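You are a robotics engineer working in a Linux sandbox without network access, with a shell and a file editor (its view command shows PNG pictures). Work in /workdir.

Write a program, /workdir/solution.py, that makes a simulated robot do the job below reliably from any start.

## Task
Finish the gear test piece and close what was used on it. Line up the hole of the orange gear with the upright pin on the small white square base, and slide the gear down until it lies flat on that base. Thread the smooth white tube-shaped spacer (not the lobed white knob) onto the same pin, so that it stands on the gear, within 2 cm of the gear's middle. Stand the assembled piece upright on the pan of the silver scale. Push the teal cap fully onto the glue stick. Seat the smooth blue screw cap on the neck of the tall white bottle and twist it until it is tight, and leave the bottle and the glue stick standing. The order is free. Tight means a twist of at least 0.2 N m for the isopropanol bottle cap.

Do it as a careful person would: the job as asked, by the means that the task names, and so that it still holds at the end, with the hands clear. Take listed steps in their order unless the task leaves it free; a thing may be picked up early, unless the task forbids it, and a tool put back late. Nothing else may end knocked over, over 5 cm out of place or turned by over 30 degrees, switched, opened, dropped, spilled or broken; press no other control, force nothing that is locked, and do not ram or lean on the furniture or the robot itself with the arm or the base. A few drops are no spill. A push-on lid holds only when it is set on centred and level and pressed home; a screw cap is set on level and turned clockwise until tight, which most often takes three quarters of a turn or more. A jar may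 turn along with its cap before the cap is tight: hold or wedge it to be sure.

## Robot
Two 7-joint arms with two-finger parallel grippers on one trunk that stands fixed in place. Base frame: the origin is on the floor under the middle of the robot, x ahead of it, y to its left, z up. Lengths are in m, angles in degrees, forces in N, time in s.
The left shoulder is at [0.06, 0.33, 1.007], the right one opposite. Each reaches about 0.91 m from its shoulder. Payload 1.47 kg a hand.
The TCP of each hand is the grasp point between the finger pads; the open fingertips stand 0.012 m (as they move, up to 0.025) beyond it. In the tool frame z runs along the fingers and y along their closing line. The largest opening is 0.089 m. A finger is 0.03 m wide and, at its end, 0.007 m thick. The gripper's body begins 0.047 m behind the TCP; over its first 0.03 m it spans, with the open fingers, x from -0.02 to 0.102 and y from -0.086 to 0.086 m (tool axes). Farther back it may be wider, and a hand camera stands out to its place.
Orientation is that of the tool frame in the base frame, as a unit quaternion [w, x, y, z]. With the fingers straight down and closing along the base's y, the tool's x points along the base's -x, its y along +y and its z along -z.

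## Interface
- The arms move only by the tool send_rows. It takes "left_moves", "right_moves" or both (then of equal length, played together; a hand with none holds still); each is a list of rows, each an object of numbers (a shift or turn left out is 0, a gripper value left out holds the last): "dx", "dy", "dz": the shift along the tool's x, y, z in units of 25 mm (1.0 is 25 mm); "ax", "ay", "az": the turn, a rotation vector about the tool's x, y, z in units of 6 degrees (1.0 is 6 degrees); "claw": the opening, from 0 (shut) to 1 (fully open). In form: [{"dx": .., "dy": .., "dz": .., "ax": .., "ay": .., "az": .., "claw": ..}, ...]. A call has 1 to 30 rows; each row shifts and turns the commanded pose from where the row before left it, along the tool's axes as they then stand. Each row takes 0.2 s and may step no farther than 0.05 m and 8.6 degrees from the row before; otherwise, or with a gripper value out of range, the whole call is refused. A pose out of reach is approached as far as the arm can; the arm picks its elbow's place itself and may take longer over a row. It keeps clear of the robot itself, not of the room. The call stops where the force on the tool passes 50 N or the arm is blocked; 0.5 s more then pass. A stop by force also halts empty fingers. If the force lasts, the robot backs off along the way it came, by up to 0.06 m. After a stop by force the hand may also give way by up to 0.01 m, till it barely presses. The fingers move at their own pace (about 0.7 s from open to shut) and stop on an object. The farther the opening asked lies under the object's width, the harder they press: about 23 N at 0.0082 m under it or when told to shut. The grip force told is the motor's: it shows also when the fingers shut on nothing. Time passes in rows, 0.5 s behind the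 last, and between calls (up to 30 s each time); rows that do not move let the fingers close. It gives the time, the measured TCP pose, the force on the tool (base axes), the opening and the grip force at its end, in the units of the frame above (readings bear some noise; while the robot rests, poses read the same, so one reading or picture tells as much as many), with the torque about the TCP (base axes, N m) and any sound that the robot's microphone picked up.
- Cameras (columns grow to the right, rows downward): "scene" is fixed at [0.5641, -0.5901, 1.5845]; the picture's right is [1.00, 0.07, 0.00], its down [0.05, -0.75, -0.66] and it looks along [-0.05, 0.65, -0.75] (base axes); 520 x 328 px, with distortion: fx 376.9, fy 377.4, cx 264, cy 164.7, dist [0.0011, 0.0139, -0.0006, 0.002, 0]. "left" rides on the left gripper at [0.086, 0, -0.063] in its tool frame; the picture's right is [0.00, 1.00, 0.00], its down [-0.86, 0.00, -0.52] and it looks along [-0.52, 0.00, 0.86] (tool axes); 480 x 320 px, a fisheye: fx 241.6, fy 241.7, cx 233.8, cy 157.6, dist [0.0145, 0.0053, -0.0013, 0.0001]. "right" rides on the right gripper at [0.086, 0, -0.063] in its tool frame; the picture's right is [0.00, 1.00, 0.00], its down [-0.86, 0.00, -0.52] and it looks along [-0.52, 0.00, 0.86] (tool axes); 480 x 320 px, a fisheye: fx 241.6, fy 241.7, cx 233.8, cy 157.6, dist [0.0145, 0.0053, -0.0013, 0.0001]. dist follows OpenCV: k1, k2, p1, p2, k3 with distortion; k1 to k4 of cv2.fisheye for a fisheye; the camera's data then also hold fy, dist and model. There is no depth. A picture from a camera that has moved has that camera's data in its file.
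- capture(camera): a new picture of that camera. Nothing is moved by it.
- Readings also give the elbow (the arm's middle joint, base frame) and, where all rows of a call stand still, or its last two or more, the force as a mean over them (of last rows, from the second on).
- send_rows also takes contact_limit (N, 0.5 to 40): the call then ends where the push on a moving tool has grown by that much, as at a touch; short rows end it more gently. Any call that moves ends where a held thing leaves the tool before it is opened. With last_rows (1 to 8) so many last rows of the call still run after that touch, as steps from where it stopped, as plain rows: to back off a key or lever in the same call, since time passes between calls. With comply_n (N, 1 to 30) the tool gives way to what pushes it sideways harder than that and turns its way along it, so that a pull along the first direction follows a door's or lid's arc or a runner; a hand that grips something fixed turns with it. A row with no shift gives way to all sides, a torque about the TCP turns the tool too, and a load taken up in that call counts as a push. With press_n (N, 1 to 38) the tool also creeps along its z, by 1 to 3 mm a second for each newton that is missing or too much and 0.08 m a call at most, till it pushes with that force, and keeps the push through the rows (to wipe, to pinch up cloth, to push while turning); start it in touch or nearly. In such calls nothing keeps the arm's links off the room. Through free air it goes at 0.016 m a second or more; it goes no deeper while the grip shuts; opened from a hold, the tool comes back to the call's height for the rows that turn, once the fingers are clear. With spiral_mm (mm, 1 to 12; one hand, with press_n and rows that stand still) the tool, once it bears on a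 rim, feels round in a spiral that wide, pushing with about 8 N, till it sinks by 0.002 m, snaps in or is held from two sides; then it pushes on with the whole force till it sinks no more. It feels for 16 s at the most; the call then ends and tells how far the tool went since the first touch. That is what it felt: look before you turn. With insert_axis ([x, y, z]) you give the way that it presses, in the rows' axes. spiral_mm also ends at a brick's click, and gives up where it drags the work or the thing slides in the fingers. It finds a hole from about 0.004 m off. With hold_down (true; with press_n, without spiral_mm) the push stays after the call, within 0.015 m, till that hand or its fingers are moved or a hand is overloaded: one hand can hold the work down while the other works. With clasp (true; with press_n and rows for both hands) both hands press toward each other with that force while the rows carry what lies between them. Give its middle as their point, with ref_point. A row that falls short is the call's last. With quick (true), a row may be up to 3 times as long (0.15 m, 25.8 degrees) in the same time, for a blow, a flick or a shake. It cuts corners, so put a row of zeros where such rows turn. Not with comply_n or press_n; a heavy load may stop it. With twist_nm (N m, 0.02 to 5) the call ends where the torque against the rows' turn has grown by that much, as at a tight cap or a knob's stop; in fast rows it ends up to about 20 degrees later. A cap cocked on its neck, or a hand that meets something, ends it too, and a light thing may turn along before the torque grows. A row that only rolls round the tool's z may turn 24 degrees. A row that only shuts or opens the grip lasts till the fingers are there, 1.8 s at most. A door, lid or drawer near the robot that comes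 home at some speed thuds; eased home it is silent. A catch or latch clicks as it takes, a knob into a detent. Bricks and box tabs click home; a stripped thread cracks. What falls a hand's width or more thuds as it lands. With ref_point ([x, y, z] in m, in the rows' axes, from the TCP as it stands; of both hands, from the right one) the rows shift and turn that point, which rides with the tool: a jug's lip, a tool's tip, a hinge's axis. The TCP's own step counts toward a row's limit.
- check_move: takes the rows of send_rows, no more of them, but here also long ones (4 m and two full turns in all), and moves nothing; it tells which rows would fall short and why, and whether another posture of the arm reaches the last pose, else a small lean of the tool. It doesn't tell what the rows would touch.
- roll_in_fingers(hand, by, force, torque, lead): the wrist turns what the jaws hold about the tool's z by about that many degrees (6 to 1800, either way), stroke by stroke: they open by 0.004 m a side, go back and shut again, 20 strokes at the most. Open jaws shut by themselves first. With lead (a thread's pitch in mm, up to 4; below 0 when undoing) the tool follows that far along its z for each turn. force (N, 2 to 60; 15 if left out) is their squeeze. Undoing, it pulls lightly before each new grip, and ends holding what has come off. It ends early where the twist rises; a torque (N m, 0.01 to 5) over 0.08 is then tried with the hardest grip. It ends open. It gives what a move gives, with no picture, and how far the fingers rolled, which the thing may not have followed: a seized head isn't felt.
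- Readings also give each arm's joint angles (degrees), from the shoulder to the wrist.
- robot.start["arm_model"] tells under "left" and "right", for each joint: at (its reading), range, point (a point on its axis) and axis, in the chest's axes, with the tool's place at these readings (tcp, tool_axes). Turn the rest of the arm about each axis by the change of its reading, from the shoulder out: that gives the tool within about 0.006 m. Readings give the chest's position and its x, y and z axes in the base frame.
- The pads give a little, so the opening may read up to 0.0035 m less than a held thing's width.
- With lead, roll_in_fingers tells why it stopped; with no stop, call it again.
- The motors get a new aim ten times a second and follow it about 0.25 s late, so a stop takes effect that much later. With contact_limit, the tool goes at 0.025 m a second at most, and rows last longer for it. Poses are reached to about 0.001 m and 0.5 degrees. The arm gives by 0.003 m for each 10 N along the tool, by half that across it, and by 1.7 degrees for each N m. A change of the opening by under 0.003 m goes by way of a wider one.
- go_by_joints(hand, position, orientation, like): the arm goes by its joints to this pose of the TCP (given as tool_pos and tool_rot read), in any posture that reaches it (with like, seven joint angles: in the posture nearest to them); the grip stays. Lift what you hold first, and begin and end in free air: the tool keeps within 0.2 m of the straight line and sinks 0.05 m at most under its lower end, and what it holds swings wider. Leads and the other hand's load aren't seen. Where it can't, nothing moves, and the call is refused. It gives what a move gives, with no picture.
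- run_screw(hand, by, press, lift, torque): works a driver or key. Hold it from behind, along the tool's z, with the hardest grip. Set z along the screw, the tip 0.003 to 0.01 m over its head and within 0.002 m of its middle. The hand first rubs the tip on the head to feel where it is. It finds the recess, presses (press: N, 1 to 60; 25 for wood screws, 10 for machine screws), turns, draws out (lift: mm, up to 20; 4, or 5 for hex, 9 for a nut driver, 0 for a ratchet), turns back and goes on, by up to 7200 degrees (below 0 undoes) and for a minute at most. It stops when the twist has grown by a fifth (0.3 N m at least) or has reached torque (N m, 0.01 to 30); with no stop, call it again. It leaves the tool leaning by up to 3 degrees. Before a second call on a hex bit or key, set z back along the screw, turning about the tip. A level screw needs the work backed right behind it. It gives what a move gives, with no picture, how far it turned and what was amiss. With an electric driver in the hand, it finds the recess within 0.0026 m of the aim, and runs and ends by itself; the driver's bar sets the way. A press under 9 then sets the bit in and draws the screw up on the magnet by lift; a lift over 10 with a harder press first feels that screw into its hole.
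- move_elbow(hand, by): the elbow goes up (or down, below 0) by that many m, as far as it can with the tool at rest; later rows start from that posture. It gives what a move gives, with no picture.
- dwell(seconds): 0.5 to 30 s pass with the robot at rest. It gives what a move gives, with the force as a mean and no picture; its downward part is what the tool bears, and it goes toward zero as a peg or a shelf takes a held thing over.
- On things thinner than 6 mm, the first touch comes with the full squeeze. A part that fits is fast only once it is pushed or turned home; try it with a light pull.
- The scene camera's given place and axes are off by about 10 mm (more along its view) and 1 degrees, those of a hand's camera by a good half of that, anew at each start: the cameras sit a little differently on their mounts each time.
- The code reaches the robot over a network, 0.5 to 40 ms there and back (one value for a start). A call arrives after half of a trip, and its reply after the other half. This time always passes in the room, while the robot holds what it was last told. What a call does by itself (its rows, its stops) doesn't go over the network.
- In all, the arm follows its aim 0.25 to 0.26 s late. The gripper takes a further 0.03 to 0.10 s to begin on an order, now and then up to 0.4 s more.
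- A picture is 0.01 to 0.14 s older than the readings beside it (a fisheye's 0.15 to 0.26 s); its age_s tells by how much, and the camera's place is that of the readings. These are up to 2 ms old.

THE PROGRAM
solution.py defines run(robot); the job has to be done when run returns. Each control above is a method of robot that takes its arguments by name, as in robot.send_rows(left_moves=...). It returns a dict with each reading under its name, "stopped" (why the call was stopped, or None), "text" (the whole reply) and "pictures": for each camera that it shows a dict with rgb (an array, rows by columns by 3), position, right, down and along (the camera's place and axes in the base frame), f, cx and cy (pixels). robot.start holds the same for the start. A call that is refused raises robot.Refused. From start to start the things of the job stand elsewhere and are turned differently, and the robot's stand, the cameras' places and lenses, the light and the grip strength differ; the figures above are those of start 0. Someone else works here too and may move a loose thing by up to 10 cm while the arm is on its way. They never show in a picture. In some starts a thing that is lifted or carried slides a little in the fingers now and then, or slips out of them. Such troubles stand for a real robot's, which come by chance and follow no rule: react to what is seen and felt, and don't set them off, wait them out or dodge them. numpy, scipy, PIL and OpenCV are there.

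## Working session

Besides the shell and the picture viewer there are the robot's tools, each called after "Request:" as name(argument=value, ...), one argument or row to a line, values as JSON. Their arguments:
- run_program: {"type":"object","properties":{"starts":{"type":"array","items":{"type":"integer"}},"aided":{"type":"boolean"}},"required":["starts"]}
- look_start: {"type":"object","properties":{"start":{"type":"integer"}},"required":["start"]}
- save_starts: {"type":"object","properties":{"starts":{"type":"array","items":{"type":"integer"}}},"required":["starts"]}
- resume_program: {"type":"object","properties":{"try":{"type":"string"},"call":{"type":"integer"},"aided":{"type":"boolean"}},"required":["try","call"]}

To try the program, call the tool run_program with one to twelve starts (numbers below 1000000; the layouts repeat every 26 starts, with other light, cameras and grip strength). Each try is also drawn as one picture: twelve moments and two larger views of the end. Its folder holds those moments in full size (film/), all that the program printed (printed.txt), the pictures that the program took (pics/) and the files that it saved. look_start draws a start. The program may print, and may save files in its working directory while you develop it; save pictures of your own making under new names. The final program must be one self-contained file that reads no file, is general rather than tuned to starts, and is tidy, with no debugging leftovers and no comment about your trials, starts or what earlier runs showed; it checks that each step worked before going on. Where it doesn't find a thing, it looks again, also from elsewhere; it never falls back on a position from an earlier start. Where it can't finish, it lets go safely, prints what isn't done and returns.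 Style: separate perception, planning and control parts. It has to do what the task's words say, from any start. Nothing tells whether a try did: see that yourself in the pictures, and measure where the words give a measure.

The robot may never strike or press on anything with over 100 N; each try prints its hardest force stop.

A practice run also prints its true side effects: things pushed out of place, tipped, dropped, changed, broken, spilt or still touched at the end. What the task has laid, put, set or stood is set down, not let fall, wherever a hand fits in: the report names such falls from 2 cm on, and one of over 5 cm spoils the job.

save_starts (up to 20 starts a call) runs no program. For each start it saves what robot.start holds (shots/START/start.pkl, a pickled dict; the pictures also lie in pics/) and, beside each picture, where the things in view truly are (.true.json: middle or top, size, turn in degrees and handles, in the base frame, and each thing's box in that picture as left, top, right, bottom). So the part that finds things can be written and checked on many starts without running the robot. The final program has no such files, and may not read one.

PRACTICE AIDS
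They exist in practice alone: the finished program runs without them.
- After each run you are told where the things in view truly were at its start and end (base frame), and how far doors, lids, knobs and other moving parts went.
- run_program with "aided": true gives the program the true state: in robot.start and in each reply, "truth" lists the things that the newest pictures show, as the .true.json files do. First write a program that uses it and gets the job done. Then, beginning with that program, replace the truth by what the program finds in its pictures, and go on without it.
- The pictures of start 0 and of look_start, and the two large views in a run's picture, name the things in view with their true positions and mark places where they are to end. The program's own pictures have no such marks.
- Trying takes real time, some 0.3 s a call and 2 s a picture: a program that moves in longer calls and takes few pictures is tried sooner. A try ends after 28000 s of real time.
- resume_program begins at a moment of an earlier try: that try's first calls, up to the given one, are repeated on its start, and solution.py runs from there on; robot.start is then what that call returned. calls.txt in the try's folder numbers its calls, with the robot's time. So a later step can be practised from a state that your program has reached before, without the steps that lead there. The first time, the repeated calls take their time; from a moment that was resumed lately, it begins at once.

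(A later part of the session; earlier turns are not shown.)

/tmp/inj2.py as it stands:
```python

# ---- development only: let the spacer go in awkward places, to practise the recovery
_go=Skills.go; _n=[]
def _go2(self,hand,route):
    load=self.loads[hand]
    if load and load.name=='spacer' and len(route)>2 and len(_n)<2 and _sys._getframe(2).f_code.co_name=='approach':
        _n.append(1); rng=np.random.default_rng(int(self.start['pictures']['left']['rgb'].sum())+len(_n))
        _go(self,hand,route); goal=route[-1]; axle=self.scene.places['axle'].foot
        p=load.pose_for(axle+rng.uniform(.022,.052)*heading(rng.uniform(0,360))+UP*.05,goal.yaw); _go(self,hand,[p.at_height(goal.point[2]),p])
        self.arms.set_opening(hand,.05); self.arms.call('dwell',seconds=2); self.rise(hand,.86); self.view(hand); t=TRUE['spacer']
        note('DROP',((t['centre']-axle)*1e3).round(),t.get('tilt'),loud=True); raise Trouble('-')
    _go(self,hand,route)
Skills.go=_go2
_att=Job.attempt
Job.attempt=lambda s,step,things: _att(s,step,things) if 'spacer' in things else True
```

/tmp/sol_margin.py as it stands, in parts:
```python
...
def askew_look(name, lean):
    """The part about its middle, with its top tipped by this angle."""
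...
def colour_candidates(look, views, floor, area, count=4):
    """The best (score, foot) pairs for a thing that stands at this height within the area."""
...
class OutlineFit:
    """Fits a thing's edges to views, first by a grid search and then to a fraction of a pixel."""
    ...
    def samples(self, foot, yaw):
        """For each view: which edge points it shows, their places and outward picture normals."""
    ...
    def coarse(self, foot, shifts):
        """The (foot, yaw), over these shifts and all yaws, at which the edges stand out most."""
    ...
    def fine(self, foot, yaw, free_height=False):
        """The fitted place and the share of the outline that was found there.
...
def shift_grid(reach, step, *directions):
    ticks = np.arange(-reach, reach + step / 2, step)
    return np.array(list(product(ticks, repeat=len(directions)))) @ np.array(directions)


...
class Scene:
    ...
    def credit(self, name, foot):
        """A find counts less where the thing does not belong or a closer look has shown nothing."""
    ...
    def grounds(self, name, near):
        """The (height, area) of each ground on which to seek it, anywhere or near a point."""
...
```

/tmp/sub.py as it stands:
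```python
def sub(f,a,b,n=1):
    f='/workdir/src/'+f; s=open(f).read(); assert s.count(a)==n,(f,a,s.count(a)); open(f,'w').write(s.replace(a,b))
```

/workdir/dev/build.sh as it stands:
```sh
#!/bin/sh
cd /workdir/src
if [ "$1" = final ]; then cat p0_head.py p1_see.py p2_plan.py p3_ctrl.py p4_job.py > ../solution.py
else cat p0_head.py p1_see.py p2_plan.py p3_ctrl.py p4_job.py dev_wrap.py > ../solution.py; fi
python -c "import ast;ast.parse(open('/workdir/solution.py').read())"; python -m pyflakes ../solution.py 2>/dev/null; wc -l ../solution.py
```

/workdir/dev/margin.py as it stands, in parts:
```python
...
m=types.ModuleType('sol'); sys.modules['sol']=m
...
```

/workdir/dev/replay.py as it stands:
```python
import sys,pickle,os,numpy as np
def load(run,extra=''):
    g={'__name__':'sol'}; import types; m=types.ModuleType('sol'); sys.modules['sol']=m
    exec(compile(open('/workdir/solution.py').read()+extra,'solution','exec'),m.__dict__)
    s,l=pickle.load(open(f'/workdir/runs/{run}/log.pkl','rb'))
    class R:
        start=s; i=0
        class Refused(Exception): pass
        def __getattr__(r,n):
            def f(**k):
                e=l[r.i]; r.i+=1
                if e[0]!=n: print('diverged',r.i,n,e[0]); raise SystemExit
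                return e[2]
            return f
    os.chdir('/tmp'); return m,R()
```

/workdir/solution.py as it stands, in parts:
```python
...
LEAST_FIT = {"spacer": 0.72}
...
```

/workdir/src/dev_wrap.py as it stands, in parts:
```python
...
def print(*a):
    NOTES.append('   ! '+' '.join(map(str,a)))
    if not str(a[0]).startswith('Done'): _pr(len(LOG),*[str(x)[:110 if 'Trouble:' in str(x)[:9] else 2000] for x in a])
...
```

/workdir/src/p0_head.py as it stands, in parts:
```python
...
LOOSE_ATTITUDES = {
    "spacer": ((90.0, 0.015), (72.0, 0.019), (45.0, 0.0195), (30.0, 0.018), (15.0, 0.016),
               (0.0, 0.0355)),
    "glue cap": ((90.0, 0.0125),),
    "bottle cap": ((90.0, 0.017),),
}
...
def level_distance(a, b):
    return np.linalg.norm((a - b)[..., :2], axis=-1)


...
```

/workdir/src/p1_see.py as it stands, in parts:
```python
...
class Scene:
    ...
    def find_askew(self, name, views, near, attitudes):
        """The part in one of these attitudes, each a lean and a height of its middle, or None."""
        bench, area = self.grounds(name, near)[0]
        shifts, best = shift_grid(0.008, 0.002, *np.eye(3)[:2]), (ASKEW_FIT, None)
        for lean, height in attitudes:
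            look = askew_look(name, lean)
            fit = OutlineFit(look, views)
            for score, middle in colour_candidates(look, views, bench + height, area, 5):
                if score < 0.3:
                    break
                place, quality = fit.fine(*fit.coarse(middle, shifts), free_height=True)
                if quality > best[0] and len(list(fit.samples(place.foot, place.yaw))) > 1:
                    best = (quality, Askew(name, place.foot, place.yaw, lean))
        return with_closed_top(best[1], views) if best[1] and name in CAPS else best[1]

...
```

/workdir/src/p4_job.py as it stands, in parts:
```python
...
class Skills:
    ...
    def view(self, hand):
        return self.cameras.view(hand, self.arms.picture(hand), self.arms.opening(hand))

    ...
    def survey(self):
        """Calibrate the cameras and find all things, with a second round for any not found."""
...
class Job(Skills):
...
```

View /tmp/a.png

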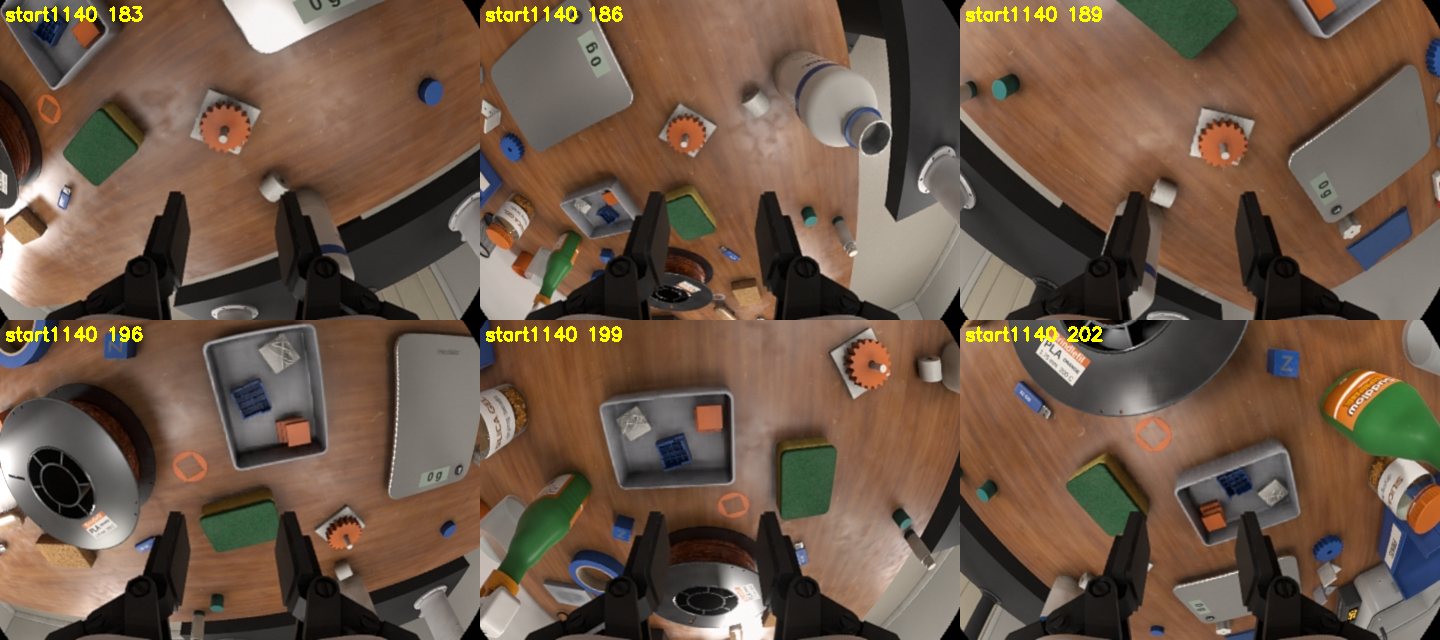

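```bash
cd /workdir; export OMP_NUM_THREADS=1; cat > /tmp/t42.py <<'E'
import sys; sys.path.insert(0,'/workdir/dev')
from replay import *
np.set_printoptions(precision=3,suppress=True)
for arg in sys.argv[1:]:
    run,calls,near,true=arg.split(':'); m,r=load(run); s,l=pickle.load(open(f'/workdir/runs/{run}/log.pkl','rb'))
    j=m.Job(r); j.survey(); sc=j.scene
    views=[j.cameras.view(l[c-1][1]['camera'],l[c-1][2]['pictures'][l[c-1][1]['camera']],.048) for c in map(int,calls.split(','))]
    near=np.array([*map(float,near.split(',')),.76]); true=np.array([*map(float,true.split(',')),.76])
    bench,area=sc.grounds('spacer',near)[0]; shifts=m.shift_grid(0.008,0.002,*np.eye(3)[:2]); print(run)
    for lean,h in m.LOOSE_ATTITUDES['spacer']:
        look=m.askew_look('spacer',lean); fit=m.OutlineFit(look,views)
        for k,(score,mid) in enumerate(m.colour_candidates(look,views,bench+h,area,12)):
            t=m.level_distance(mid,true)<.015
            if not t and (k>4 or score<.3): continue
            p,q=fit.fine(*fit.coarse(mid,shifts),free_height=True)
            if t or q>.5: print(' ',lean,k,'TRUE' if t else '    ',round(score,2),round(q,2),p.foot,len(list(fit.samples(p.foot,p.yaw))),'credit',sc.credit('spacer',mid))
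E
python /tmp/t42.py 043_start1140:183,186,189:.54,.05:.437,.041 043_start1138:85,88,91:.5,.3:.6,.301 043_start1139:171,174,177:.71,.388:.716,.388
```

```text
043_start1140
  90.0 0 TRUE 0.84 0.54 [0.437 0.04  0.774] 3 credit 1.0
  72.0 0 TRUE 0.84 0.45 [0.431 0.041 0.776] 3 credit 1.0
  72.0 1      0.75 0.59 [0.708 0.135 0.775] 2 credit 0.4
  72.0 2      0.73 0.73 [0.741 0.17  0.779] 2 credit 0.4
  72.0 3      0.73 0.53 [0.705 0.176 0.773] 2 credit 1.0
  45.0 1 TRUE 0.28 0.38 [0.435 0.041 0.777] 3 credit 1.0
  30.0 1 TRUE 0.31 0.33 [0.434 0.037 0.778] 3 credit 1.0
  15.0 0 TRUE 0.34 0.38 [0.44  0.041 0.774] 3 credit 1.0
  0.0 8 TRUE 0.17 0.2 [0.438 0.044 0.793] 3 credit 1.0
043_start1138
  90.0 0 TRUE 0.95 0.8 [0.599 0.303 0.775] 3 credit 1.0
  72.0 0 TRUE 0.95 0.38 [0.597 0.303 0.778] 3 credit 1.0
  72.0 2      0.8 0.52 [0.699 0.131 0.783] 2 credit 1.0
  45.0 0      0.43 0.54 [0.304 0.159 0.782] 2 credit 1.0
  45.0 3 TRUE 0.31 0.24 [0.599 0.303 0.78 ] 3 credit 1.0
  30.0 1 TRUE 0.34 0.24 [0.6   0.3   0.778] 3 credit 1.0
  15.0 1 TRUE 0.38 0.21 [0.6   0.302 0.775] 3 credit 1.0
  0.0 9 TRUE 0.24 0.2 [0.6   0.303 0.797] 3 credit 1.0
043_start1139
  90.0 0 TRUE 0.88 0.81 [0.714 0.388 0.774] 3 credit 1.0
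  72.0 0 TRUE 0.89 0.54 [0.71  0.391 0.773] 3 credit 1.0
  45.0 0      0.36 0.58 [0.611 0.29  0.777] 2 credit 1.0
  45.0 1 TRUE 0.34 0.35 [0.717 0.394 0.78 ] 3 credit 1.0
  30.0 0 TRUE 0.39 0.24 [0.714 0.385 0.776] 3 credit 1.0
  15.0 0 TRUE 0.43 0.29 [0.714 0.385 0.773] 3 credit 1.0
  0.0 3 TRUE 0.26 0.22 [0.72  0.39  0.796] 3 credit 1.0
```

```bash
cd /workdir; python - <<'E'
import sys; sys.path.insert(0,'/tmp')
from sub import sub
sub('p1_see.py','''                if score < 0.3:
                    break
''','''                if min(score, 0.7) * self.credit(name, middle) < 0.3:
                    continue
''')
E
dev/build.sh; cat /tmp/inj2.py >> solution.py; python -m py_compile solution.py
```

```text
2038 ../solution.py
```

Request:
run_program(
  starts=[1138,1139,1140,1144,1145,1146],
  aided=true,
)

```text
start 1138: the program ran to its end; ended at 227 s after 172 calls; force stops 0; side effects: none; picture: runs/044_start1138/film.png
truly, at the start (base frame, m): printed gear middle [0.325, 0.109, 0.768], turned -71.0 degrees; test axle foot top [0.483, 0.3, 0.767], turned -4.0 degrees; printed spacer middle [0.462, 0.167, 0.772], turned 102.0 degrees; printed test axle middle [0.483, 0.3, 0.782], turned -4.0 degrees; kitchen scale pan top [0.708, -0.1, 0.778], turned -90.0 degrees; glue stick middle [0.478, 0.474, 0.803], turned -96.0 degrees; isopropanol bottle middle [0.523, -0.168, 0.851], turned 81.0 degrees; glue stick cap middle [0.4, 0.28, 0.774], turned -90.0 degrees; isopropanol bottle cap middle [0.45, -0.2, 0.768], turned -90.0 degrees; kitchen scale tare button middle [0.604, -0.155, 0.779], slid to -0.0 (shut 0.0, open 0.002); usb stick middle [0.575, 0.34, 0.764], turned -70.0 degrees; sponge middle [0.6, 0.19, 0.776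]; printed knob middle [0.61, -0.23, 0.772], turned 12.0 degrees; kitchen scale middle [0.69, -0.1, 0.769], turned -90.0 degrees
truly, at the end (base frame, m): printed gear middle [0.69, -0.103, 0.794], turned -60.0 degrees; test axle foot top [0.691, -0.102, 0.785], turned -30.0 degrees; printed spacer middle [0.691, -0.103, 0.814], turned -154.0 degrees; printed test axle middle [0.691, -0.102, 0.8], turned -30.0 degrees; kitchen scale pan top [0.708, -0.1, 0.778], turned -90.0 degrees; glue stick middle [0.478, 0.474, 0.803], turned -96.0 degrees; isopropanol bottle middle [0.523, -0.168, 0.851], turned 81.0 degrees; sanding block middle [0.585, 0.52, 0.775], turned -95.0 degrees; glue stick cap middle [0.4, 0.28, 0.774], turned -90.0 degrees
truly, parts that move: kitchen scale tare button slides from 0 (shut) to 2 (open) mm: -0 at the start, -0 to -0 on the way, -0 at the end
87 DROP [ 68. -18.  12.] 0
87 Trouble: -
115 DROP [ 2. 46. 12.] 0
115 Trouble: -

start 1139: the program ran to its end; ended at 689 s after 454 calls; force stops 0; side effects: glue stick tipped; bin spacer white tipped; gear orange tipped; axle stand tipped; glue stick was pushed out of place; axle stand was dropped, not set down; picture: runs/044_start1139/film.png
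truly, at the start (base frame, m): printed gear middle [0.484, 0.293, 0.768], turned 81.0 degrees; test axle foot top [0.599, 0.287, 0.767], turned 14.0 degrees; printed spacer middle [0.621, 0.157, 0.772], turned -154.0 degrees; printed test axle middle [0.599, 0.287, 0.782], turned 14.0 degrees; kitchen scale pan top [0.808, -0.15, 0.778], turned -90.0 degrees; glue stick middle [0.626, 0.061, 0.803], turned 91.0 degrees; isopropanol bottle middle [0.584, -0.364, 0.851], turned 103.0 degrees; isopropanol bottle cap middle [0.55, -0.25, 0.768], turned -90.0 degrees; glue stick cap middle [0.5, 0.23, 0.774], turned -90.0 degrees
truly, at the end (base frame, m): printed gear middle [0.601, 0.007, 0.786], turned 135.0 degrees; test axle foot top [0.605, 0.015, 0.788], turned -120.0 degrees; printed spacer middle [0.591, -0.012, 0.777], turned 117.0 degrees; printed test axle middle [0.598, 0.002, 0.783], turned -120.0 degrees; kitchen scale pan top [0.808, -0.15, 0.778], turned -90.0 degrees; glue stick middle [0.532, 0.191, 0.773], turned 138.0 degrees; isopropanol bottle middle [0.584, -0.364, 0.851], turned 103.0 degrees
truly, parts that move: kitchen scale tare button slides from 0 (shut) to 2 (open) mm: -0 at the start, -0 to -0 on the way, -0 at the end
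84 DROP [  47. -112.   14.] 90
84 Trouble: -
94 askew spacer (array([644., 176., 774.]), 32, 90.0) ([0.645, 0.175, 0.774], 90, 123.0)
98 Trouble: the left hand met something on its way down
107 askew spacer (array([644., 176., 773.]), 32, 90.0) ([0.645, 0.175, 0.774], 90, 123.0)
111 Trouble: the left hand met something on its way down
134 askew spacer (array([644., 176., 774.]), 31, 90.0) ([0.645, 0.175, 0.774], 90, 122.0)
148 Trouble: the spacer had to be stood up
174 DROP [35. 47. 14.] 90
174 Trouble: -
184 askew spacer (array([633., 336., 774.]), 145, 90.0) ([0.634, 0.336, 0.774], 90, 55.0)
196 measure spacer 1 q 0.15 [531.7 163.2 760. ] [0.22 3.66]
196 Trouble: the spacer is not where it should be
219 askew spacer (array([531., 159., 774.]), 160, 90.0) ([0.532, 0.159, 0.774], 90, 70.0)
232 Trouble: the spacer had to be stood up
289 Trouble: the right hand fell short of its aim
307 Trouble: the move was stopped: stopped in row 18 (right hand): the held thing left the tool; the commanded pos
324 askew spacer None ([0.591, -0.012, 0.777], 103, 117.0)
360 askew spacer None ([0.591, -0.012, 0.777], 103, 117.0)
360 Trouble: the axle is nowhere to be seen
370 askew spacer None ([0.591, -0.012, 0.777], 103, 117.0)
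406 askew spacer None ([0.591, -0.012, 0.777], 103, 117.0)
406 Trouble: the axle is nowhere to be seen
416 askew spacer None ([0.591, -0.012, 0.777], 103, 117.0)
452 askew spacer None ([0.591, -0.012, 0.777], 103, 117.0)
452 Trouble: the axle is nowhere to be seen
452 Not done: the test piece, assembled and on the scale

start 1140: the program ran to its end; ended at 489 s after 282 calls; force stops 0; side effects: bin spacer white tipped; picture: runs/044_start1140/film.png
truly, at the start (base frame, m): printed gear middle [0.452, 0.188, 0.768], turned 68.0 degrees; test axle foot top [0.54, 0.051, 0.767], turned 125.0 degrees; printed spacer middle [0.459, 0.003, 0.772], turned 67.0 degrees; printed test axle middle [0.54, 0.051, 0.782], turned 125.0 degrees; kitchen scale pan top [0.708, -0.1, 0.778], turned -90.0 degrees; glue stick middle [0.339, 0.339, 0.803], turned 121.0 degrees; isopropanol bottle middle [0.372, 0.028, 0.851], turned -45.0 degrees; glue stick cap middle [0.4, 0.28, 0.774], turned -90.0 degrees; usb stick middle [0.575, 0.34, 0.764], turned -70.0 degrees; sponge middle [0.6, 0.19, 0.776]; sanding block middle [0.585, 0.52, 0.775], turned -95.0 degrees
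truly, at the end (base frame, m): printed gear middle [0.521, 0.07, 0.776], turned 24.0 degrees; test axle foot top [0.521, 0.07, 0.767], turned 110.0 degrees; printed spacer middle [0.583, 0.009, 0.774], turned 76.0 degrees; printed test axle middle [0.521, 0.07, 0.782], turned 110.0 degrees; kitchen scale pan top [0.708, -0.1, 0.778], turned -90.0 degrees; glue stick middle [0.339, 0.339, 0.803], turned 121.0 degrees; isopropanol bottle middle [0.372, 0.028, 0.851], turned -45.0 degrees; sanding block middle [0.585, 0.52, 0.775], turned -95.0 degrees; glue stick cap middle [0.4, 0.28, 0.774], turned -90.0 degrees
truly, parts that move: kitchen scale tare button slides from 0 (shut) to 2 (open) mm: -0 at the start, -0 to -0 on the way, -0 at the end
101 measure spacer 1 q 0.00 [501.9 -32.6 759.8] [-8.96  7.5 ]
101 Trouble: the spacer is not where it should be
126 DROP [ 44. -41.  14.] 90
126 Trouble: -
136 askew spacer (array([583.,   8., 774.]), 165, 90.0) ([0.583, 0.009, 0.774], 90, 76.0)
158 Trouble: room had to be made at the spacer
181 askew spacer (array([582.,   8., 773.]), 165, 90.0) ([0.583, 0.009, 0.774], 90, 76.0)
181 Trouble: no hand can get at the spacer
190 askew spacer (array([582.,   8., 773.]), 165, 90.0) ([0.583, 0.009, 0.774], 90, 76.0)
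190 Trouble: no hand can get at the spacer
199 askew spacer (array([582.,   7., 773.]), 165, 90.0) ([0.583, 0.009, 0.774], 90, 76.0)
199 Trouble: no hand can get at the spacer
222 askew spacer (array([583.,   8., 774.]), 165, 90.0) ([0.583, 0.009, 0.774], 90, 76.0)
222 Trouble: no hand can get at the spacer
231 askew spacer (array([583.,   7., 774.]), 165, 90.0) ([0.583, 0.009, 0.774], 90, 76.0)
231 Trouble: no hand can get at the spacer
240 askew spacer (array([582.,   8., 773.]), 165, 90.0) ([0.583, 0.009, 0.774], 90, 76.0)
240 Trouble: no hand can get at the spacer
263 askew spacer (array([583.,   8., 773.]), 165, 90.0) ([0.583, 0.009, 0.774], 90, 76.0)
263 Trouble: no hand can get at the spacer
272 askew spacer (array([583.,   7., 774.]), 165, 90.0) ([0.583, 0.009, 0.774], 90, 76.0)
272 Trouble: no hand can get at the spacer
281 askew spacer (array([582.,   7., 773.]), 165, 90.0) ([0.583, 0.009, 0.774], 90, 76.0)
281 Trouble: no hand can get at the spacer
281 Not done: the test piece, assembled and on the scale

start 1144: the program ran to its end; ended at 192 s after 143 calls; force stops 0; side effects: none; picture: runs/044_start1144/film.png
truly, at the start (base frame, m): printed gear middle [0.572, 0.132, 0.768], turned 91.0 degrees; test axle foot top [0.624, -0.076, 0.767], turned -74.0 degrees; printed spacer middle [0.447, 0.176, 0.772], turned 162.0 degrees; printed test axle middle [0.624, -0.076, 0.782], turned -74.0 degrees; kitchen scale pan top [0.808, -0.1, 0.778], turned -90.0 degrees; glue stick middle [0.413, 0.102, 0.803], turned 135.0 degrees; isopropanol bottle middle [0.587, -0.285, 0.851], turned 164.0 degrees; isopropanol bottle cap middle [0.55, -0.2, 0.768], turned -90.0 degrees; glue stick cap middle [0.5, 0.28, 0.774], turned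 -90.0 degrees; kitchen scale tare button middle [0.704, -0.155, 0.779], slid to -0.0 (shut 0.0, open 0.002)
truly, at the end (base frame, m): printed gear middle [0.789, -0.1, 0.794], turned 114.0 degrees; test axle foot top [0.789, -0.101, 0.785], turned -70.0 degrees; printed spacer middle [0.789, -0.102, 0.814], turned -103.0 degrees; printed test axle middle [0.789, -0.101, 0.8], turned -70.0 degrees; kitchen scale pan top [0.808, -0.1, 0.778], turned -90.0 degrees; glue stick middle [0.413, 0.102, 0.803], turned 135.0 degrees; isopropanol bottle middle [0.587, -0.285, 0.851], turned 164.0 degrees
truly, parts that move: kitchen scale tare button slides from 0 (shut) to 2 (open) mm: -0 at the start, -0 to -0 on the way, -0 at the end
81 Trouble: the left hand fell short of its aim
109 Trouble: the move was stopped: stopped in row 7 (right hand): the held thing left the tool; the commanded pose

start 1145: the program ran to its end; ended at 313 s after 219 calls; force stops 0; side effects: bin spacer white tipped; picture: runs/044_start1145/film.png
truly, at the start (base frame, m): printed gear middle [0.515, 0.195, 0.768], turned -104.0 degrees; test axle foot top [0.578, -0.022, 0.767], turned 98.0 degrees; printed spacer middle [0.372, -0.197, 0.772], turned 132.0 degrees; printed test axle middle [0.578, -0.022, 0.782], turned 98.0 degrees; kitchen scale pan top [0.758, -0.1, 0.778], turned -90.0 degrees; glue stick middle [0.414, 0.387, 0.803], turned -96.0 degrees; isopropanol bottle middle [0.454, 0.068, 0.851], turned 177.0 degrees; glue stick cap middle [0.45, 0.28, 0.774], turned -90.0 degrees; isopropanol bottle cap middle [0.5, -0.2, 0.768], turned -90.0 degrees
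truly, at the end (base frame, m): printed gear middle [0.741, -0.1, 0.794], turned -51.0 degrees; test axle foot top [0.741, -0.1, 0.785], turned 110.0 degrees; printed spacer middle [0.741, -0.099, 0.814], turned 161.0 degrees; printed test axle middle [0.741, -0.1, 0.8], turned 110.0 degrees; kitchen scale pan top [0.758, -0.1, 0.778], turned -90.0 degrees; glue stick middle [0.414, 0.387, 0.803], turned -96.0 degrees; isopropanol bottle middle [0.454, 0.068, 0.851], turned 177.0 degrees; glue stick cap middle [0.45, 0.28, 0.774], turned -90.0 degrees
truly, parts that move: kitchen scale tare button slides from 0 (shut) to 2 (open) mm: -0 at the start, -0 to -0 on the way, -0 at the end
85 DROP [-21. 116.  12.] 180
85 Trouble: -
100 measure spacer 1 q 0.00 [554.9  94.  759.6] [ 0.01 -2.83]
100 Trouble: the spacer is not where it should be
151 DROP [-65. -28.  12.] 180
151 Trouble: -

start 1146: the program ran to its end; ended at 244 s after 180 calls; force stops 0; side effects: none; picture: runs/044_start1146/film.png
truly, at the start (base frame, m): printed gear middle [0.42, 0.335, 0.768], turned 47.0 degrees; test axle foot top [0.517, 0.055, 0.767], turned -71.0 degrees; printed spacer middle [0.475, 0.171, 0.772], turned 0.0 degrees; printed test axle middle [0.517, 0.055, 0.782], turned -71.0 degrees; kitchen scale pan top [0.758, -0.15, 0.778], turned -90.0 degrees; glue stick middle [0.557, 0.437, 0.803], turned -29.0 degrees; isopropanol bottle middle [0.516, -0.122, 0.851], turned -15.0 degrees; glue stick cap middle [0.45, 0.23, 0.774], turned -90.0 degrees; isopropanol bottle cap middle [0.5, -0.25, 0.768], turned -90.0 degrees; usb stick middle [0.625, 0.29, 0.764], turned -70.0 degrees
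truly, at the end (base frame, m): printed gear middle [0.74, -0.15, 0.794], turned 8.0 degrees; test axle foot top [0.74, -0.15, 0.785], turned -80.0 degrees; printed spacer middle [0.74, -0.149, 0.814], turned 58.0 degrees; printed test axle middle [0.74, -0.15, 0.8], turned -80.0 degrees; kitchen scale pan top [0.758, -0.15, 0.778], turned -90.0 degrees; glue stick middle [0.557, 0.437, 0.803], turned -29.0 degrees; isopropanol bottle middle [0.516, -0.122, 0.851], turned -15.0 degrees
truly, parts that move: kitchen scale tare button slides from 0 (shut) to 2 (open) mm: -0 at the start, -0 to -0 on the way, -0 at the end
92 DROP [-30. -41.  17.] 19
92 Trouble: -
106 measure spacer 1 q 0.36 [477.4   8.9 759.9] [-1.67 -1.5 ]
119 DROP [71.  5. 12.] 0
119 Trouble: -
```

```bash
cd /workdir; cat dev/n.py | head -20; python dev/n.py 044_start1139 268 308 200 | grep -v 'capture' | sed 's#run/attempt/##' | head -40; echo; python dev/n.py 044_start1144 76 86 200 | grep -v capture
```

```text
import sys,re,glob
run=glob.glob(f'/workdir/runs/*{sys.argv[1]}')[-1]; a,b=int(sys.argv[2]),int(sys.argv[3]); cur=0; W=int(sys.argv[4]) if len(sys.argv)>4 else 170
for l in open(run+'/notes.txt'):
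    m=re.match(r'(\d+) (\S+) (\S+) (.*)',l)
    if m: cur=int(m[1])
    if a<=cur<=b:
        if m:
            if m[2]=='capture' or 'settle' in m[3]: continue
            l=f"{cur} {'/'.join(m[3].split('/')[3:]).replace('/travel/go/move','~').replace('bring_over_carrier','boc')} {m[4]}".replace('stopped in row','STOP').replace("{'contact_limit': 4.0}",'')
        print(l.rstrip()[:W])
268 fetch/relocate/pick/grip/_go2/go/move  | l t424.4 [0.599, 0.2868, 0.8395] F[0.0, -0.5, 0.6] Tz0.01 w0.0779 j7 3.4
   # measure axle 1 q 0.83 [598.2 288.6 760. ] [0.01 0.11]
271 fetch/relocate/pick/grip/feel_for_ground/_go2/go/move  | l t426.7 [0.5986, 0.2876, 0.7933] F[-0.2, -0.2, 1.1] Tz0.0 w0.0779 j7 0.9
272 fetch/relocate/pick/grip/feel_for_ground/descend/feel_towards  | l t428.8 [0.5987, 0.2876, 0.7763] F[0.0, 0.2, 1.2] Tz0.02 w0.0779 j7 0.0  STOP 8 (left hand): the force on the tool changed by as m
275 fetch/relocate/pick/grip/shut_on/set_opening  | l t432.3 [0.5991, 0.288, 0.7813] F[0.1, 0.1, -0.4] Tz0.02 w0.0599 j7 0.3
276 fetch/relocate/put_aside/travel/_go2/go/move  | l t435.9 [0.5393, 0.148, 0.7982] F[-0.6, 0.1, -0.8] Tz0.02 w0.0599 j7 94.9
277 fetch/relocate/put_aside/set_down/_go2/go/move  | l t437.0 [0.5416, 0.1495, 0.7927] F[-0.4, 0.3, -1.4] Tz-0.01 w0.0599 j7 95.2
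278 fetch/relocate/put_aside/set_down/descend/feel_towards  | l t438.4 [0.5411, 0.1492, 0.7866] F[0.6, 0.1, 0.5] Tz0.04 w0.0599 j7 94.7  STOP 4 (left hand): the force on the tool changed by as much as
279 fetch/relocate/put_aside/set_down/release/set_opening  | l t439.3 [0.5411, 0.1492, 0.7865] F[-0.5, 0.3, -0.3] Tz0.0 w0.0776 j7 94.7
280 fetch/relocate/put_aside/set_down/release/rise  | l t440.9 [0.5413, 0.15, 0.8442] F[0.1, -0.4, 0.2] Tz0.01 w0.0776 j7 99.2
281 fetch/relocate/put_aside/set_down/confirm  | l t442.0 [0.5481, 0.1109, 0.8589] F[0.0, -0.8, -0.1] Tz0.02 w0.0774 j7 103.8
   # measure spacer 1 q 0.97 [540.9 150.  783. ] [0.6  0.38]
284 fetch/pick/park/travel/_go2/go/move  | l t447.6 [0.3099, 0.5501, 1.1048] F[-0.7, -1.1, -0.1] Tz-0.02 w0.0779 j7 11.5
285 fetch/pick/set_opening  | r t448.5 [0.3095, -0.5498, 1.1044] F[0.1, 0.6, 0.5] Tz-0.02 w0.0782 j7 -2.4
286 fetch/pick/approach/travel/_go2/go/move  | r t454.3 [0.5478, 0.1108, 0.8592] F[0.3, -0.1, 0.3] Tz0.01 w0.0782 j7 -33.5
   # measure axle 1 q 1.00 [541.1 148.8 760. ] [ 0.77 -0.8 ]
289 fetch/pick/grip/_go2/go/move  | r t456.2 [0.5459, 0.1208, 0.8595] F[-0.8, 0.4, -0.1] Tz-0.02 w0.0782 j7 -29.6
   ! Trouble: the right hand fell short of its aim
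290 untangle/rise  | r t457.1 [0.5472, 0.1196, 0.8778] F[-0.9, -0.5, -0.1] Tz-0.02 w0.0782 j7 -29.8
291 untangle/swing_to {'hand': 'right', 'position': [0.31, -0.55, 1.107], 'orientation': [-3.749399456654644e-33, 1.0, -6.123233995736766e-17, -6.123233995736766e-17], 'like': [0.0, -32.0, -28.0, 119.
292 fetch/pick/set_opening  | r t462.0 [0.3099, -0.5495, 1.107] F[-0.2, -0.2, 0.0] Tz-0.01 w0.0782 j7 -25.5
293 fetch/pick/approach/travel/_go2/go/move  | r t467.8 [0.5499, 0.1078, 0.8585] F[-0.6, -0.1, 0.0] Tz0.03 w0.0782 j7 -67.6
   # measure axle 1 q 1.00 [541.  148.6 760. ] [-0.06 -0.17]
296 fetch/pick/grip/_go2/go/move  | r t470.3 [0.5404, 0.1499, 0.837] F[-0.9, 0.3, -0.1] Tz0.0 w0.0782 j7 -63.4
   # measure axle 1 q 1.00 [541.3 148.8 760. ] [0.26 0.16]
299 fetch/pick/grip/feel_for_ground/_go2/go/move  | r t472.5 [0.541, 0.148, 0.7955] F[-0.3, 0.0, 0.4] Tz0.0 w0.0782 j7 -64.3
300 fetch/pick/grip/feel_for_ground/descend/feel_towards  | r t474.8 [0.5416, 0.1507, 0.7792] F[0.2, -1.2, 0.7] Tz0.04 w0.0782 j7 -64.2  STOP 9 (right hand): the force on the tool changed by as much a
306 fetch/pick/grip/shut_on/set_opening  | r t481.3 [0.5416, 0.1492, 0.7844] F[0.7, -0.4, -0.2] Tz0.04 w0.0599 j7 -64.2
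307 approach/travel/_go2/go/move  | r t485.5 [0.6601, 0.0055, 0.8873] F[-0.6, 1.2, -0.5] Tz-0.04 w0.0552 j7 -35.5  STOP 18 (right hand): the held thing left the tool; the commanded pose is now the mea
   ! Trouble: the move was stopped: stopped in row 18 (right hand): the held thing left the tool; the commanded pose is now the measured one
308 note_lost_loads/release/set_opening  | r t486.8 [0.6606, 0.0048, 0.8875] F[-0.3, -0.5, -0.4] Tz-0.02 w0.078 j7 -35.5

77 boc/fetch/pick/grip/shut_on/set_opening  | l t103.0 [0.4454, 0.176, 0.7911] F[0.3, -0.5, 0.8] Tz0.01 w0.0295 j7 -55.3
   # in hand spacer first [-0.78  0.78  0.19] true [-1.24  0.99 -0.31]
80 boc/approach/travel/_go2/go/move  | l t109.2 [0.5851, -0.069, 0.869] F[0.7, 0.1, -0.2] Tz0.0 w0.0295 j7 31.8
81 boc/approach/travel/_go2/go/move  | l t110.7 [0.636, -0.0918, 0.8703] F[-0.6, 0.8, -0.1] Tz-0.03 w0.0295 j7 28.5
   ! Trouble: the left hand fell short of its aim
82 boc/approach/travel/_go2/go/move  | l t112.3 [0.5843, -0.0688, 0.8711] F[1.0, 0.0, 0.9] Tz-0.01 w0.0295 j7 30.0
   # measure axle 1 q 0.93 [624.5 -77.2 759.4] [-0.05  0.16]
   # in hand spacer later [ 0.51  0.1  -0.35] true [-1.58 -1.02 -0.27]
85 boc/_go2/go/move  | l t115.3 [0.6233, -0.0759, 0.84] F[-0.2, 0.1, 0.7] Tz0.01 w0.0295 j7 28.2
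```

View /workdir/runs/044_start1139/film.png

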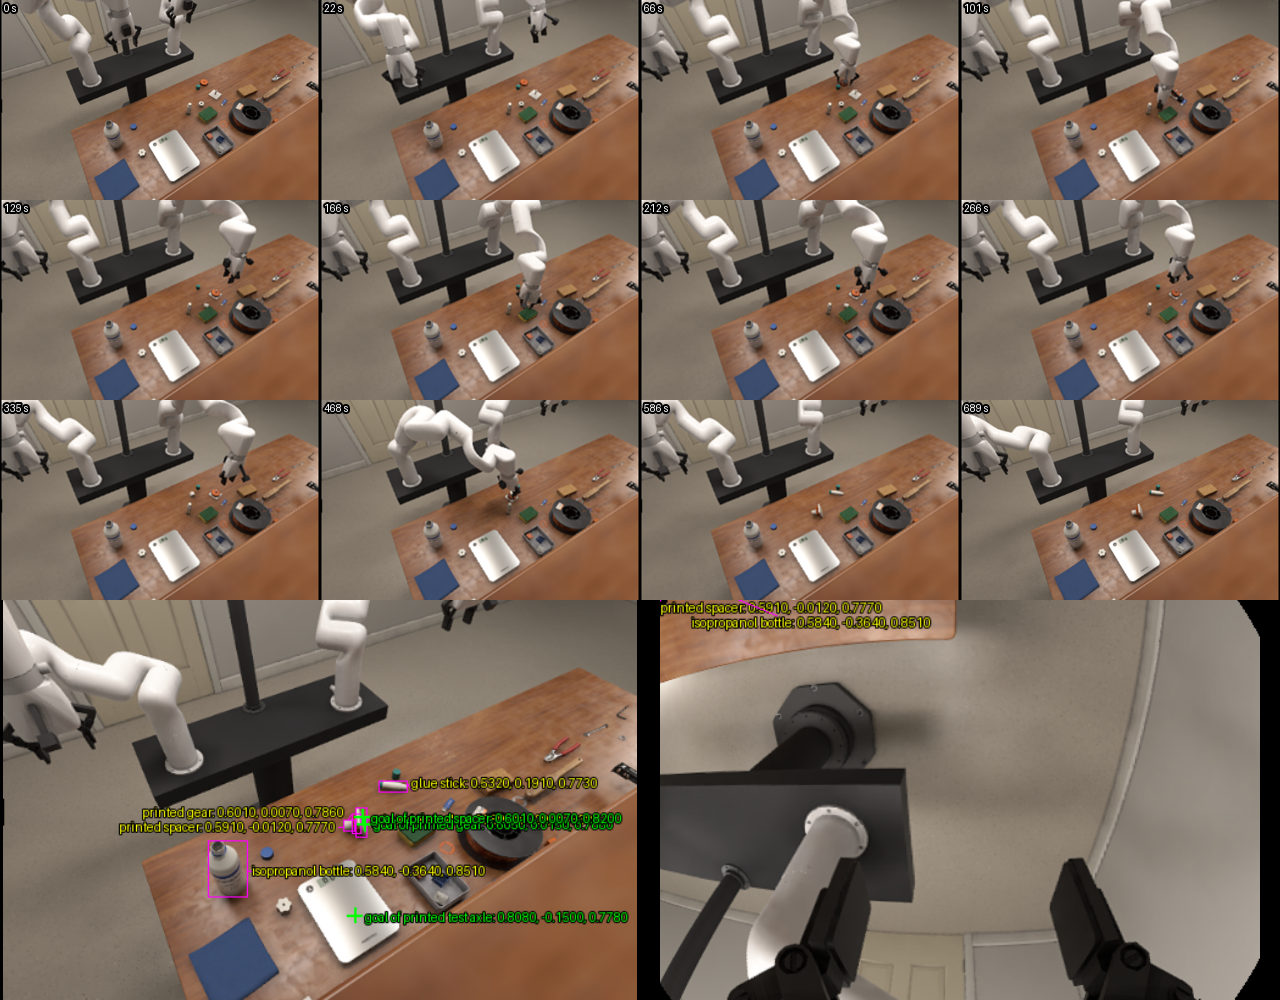

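```bash
cd /workdir; dev/build.sh final; cp solution.py /tmp/solution_v2a.py; awk 'length>100' solution.py | wc -l; ls /tmp/mg | wc -l; ps aux | grep 'margin.py' | wc -l; cat > /tmp/t43.py <<'E'
import glob,pickle,numpy as np,sys
sys.path.insert(0,'/workdir'); import solution as m
import collections
worst=collections.defaultdict(list); n=0
for f in sorted(glob.glob('/tmp/mg/*.pkl')):
    o=pickle.load(open(f,'rb')); n+=1
    for name,c in o.items():
        ok=sorted([(v*q,v,q,p,l) for v,q,p,l,s in c if q>m.LEAST_FIT.get(name,.5)],key=lambda x:-x[0])
        if not ok: print('none',f[8:-4],name); continue
        b=ok[0]; riv=[x for x in ok if np.linalg.norm(x[3]-b[3])>.012]
        worst[name].append((riv[0][0]/b[0] if riv else 0,round(b[0],2),f[8:-4],b[3].round(2).tolist(),riv and (riv[0][3].round(3).tolist(),round(riv[0][1],2),round(riv[0][2],2))))
print(n)
for k,v in worst.items():
    v.sort(key=lambda x:-x[0]); print(k,'min best',min(x[1] for x in v),'n rival>.5',sum(x[0]>.5 for x in v))
    for x in v[:3]:
        if x[0]>.5: print('   ',round(x[0],2),*x[1:])
E
python /tmp/t43.py
```

```text
1977 ../solution.py
0
142
1
none 018_start129 bottle
none 027_start1036 bottle
142
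gear min best 0.41 n rival>.5 0
spacer min best 0.64 n rival>.5 65
    0.68 0.71 031_start1056 [0.45, -0.13, 0.76] ([0.659, -0.18, 0.76], np.float32(0.55), np.float64(0.89))
    0.67 0.68 023_start1004 [0.45, -0.13, 0.76] ([0.66, -0.18, 0.76], np.float32(0.55), np.float64(0.83))
    0.66 0.67 016_start16 [0.45, -0.13, 0.76] ([0.659, -0.18, 0.76], np.float32(0.52), np.float64(0.86))
axle min best 0.65 n rival>.5 0
glue cap min best 0.31 n rival>.5 0
glue stick min best 0.41 n rival>.5 0
bottle cap min best 0.43 n rival>.5 8
    0.59 0.71 013_start6 [0.45, -0.2, 0.76] ([0.746, 0.147, 0.76], np.float32(0.76), np.float64(0.55))
    0.59 0.65 018_start129 [0.45, -0.2, 0.76] ([0.745, 0.146, 0.761], np.float32(0.75), np.float64(0.51))
    0.57 0.7 020_start204 [0.45, -0.2, 0.76] ([0.745, 0.147, 0.76], np.float32(0.79), np.float64(0.51))
bottle min best 0.67 n rival>.5 0
scale min best 0.81 n rival>.5 1
    0.51 0.99 024_start1013 [0.69, -0.1, 0.76] ([0.961, -0.307, 0.76], 1.0, np.float64(0.51))
```

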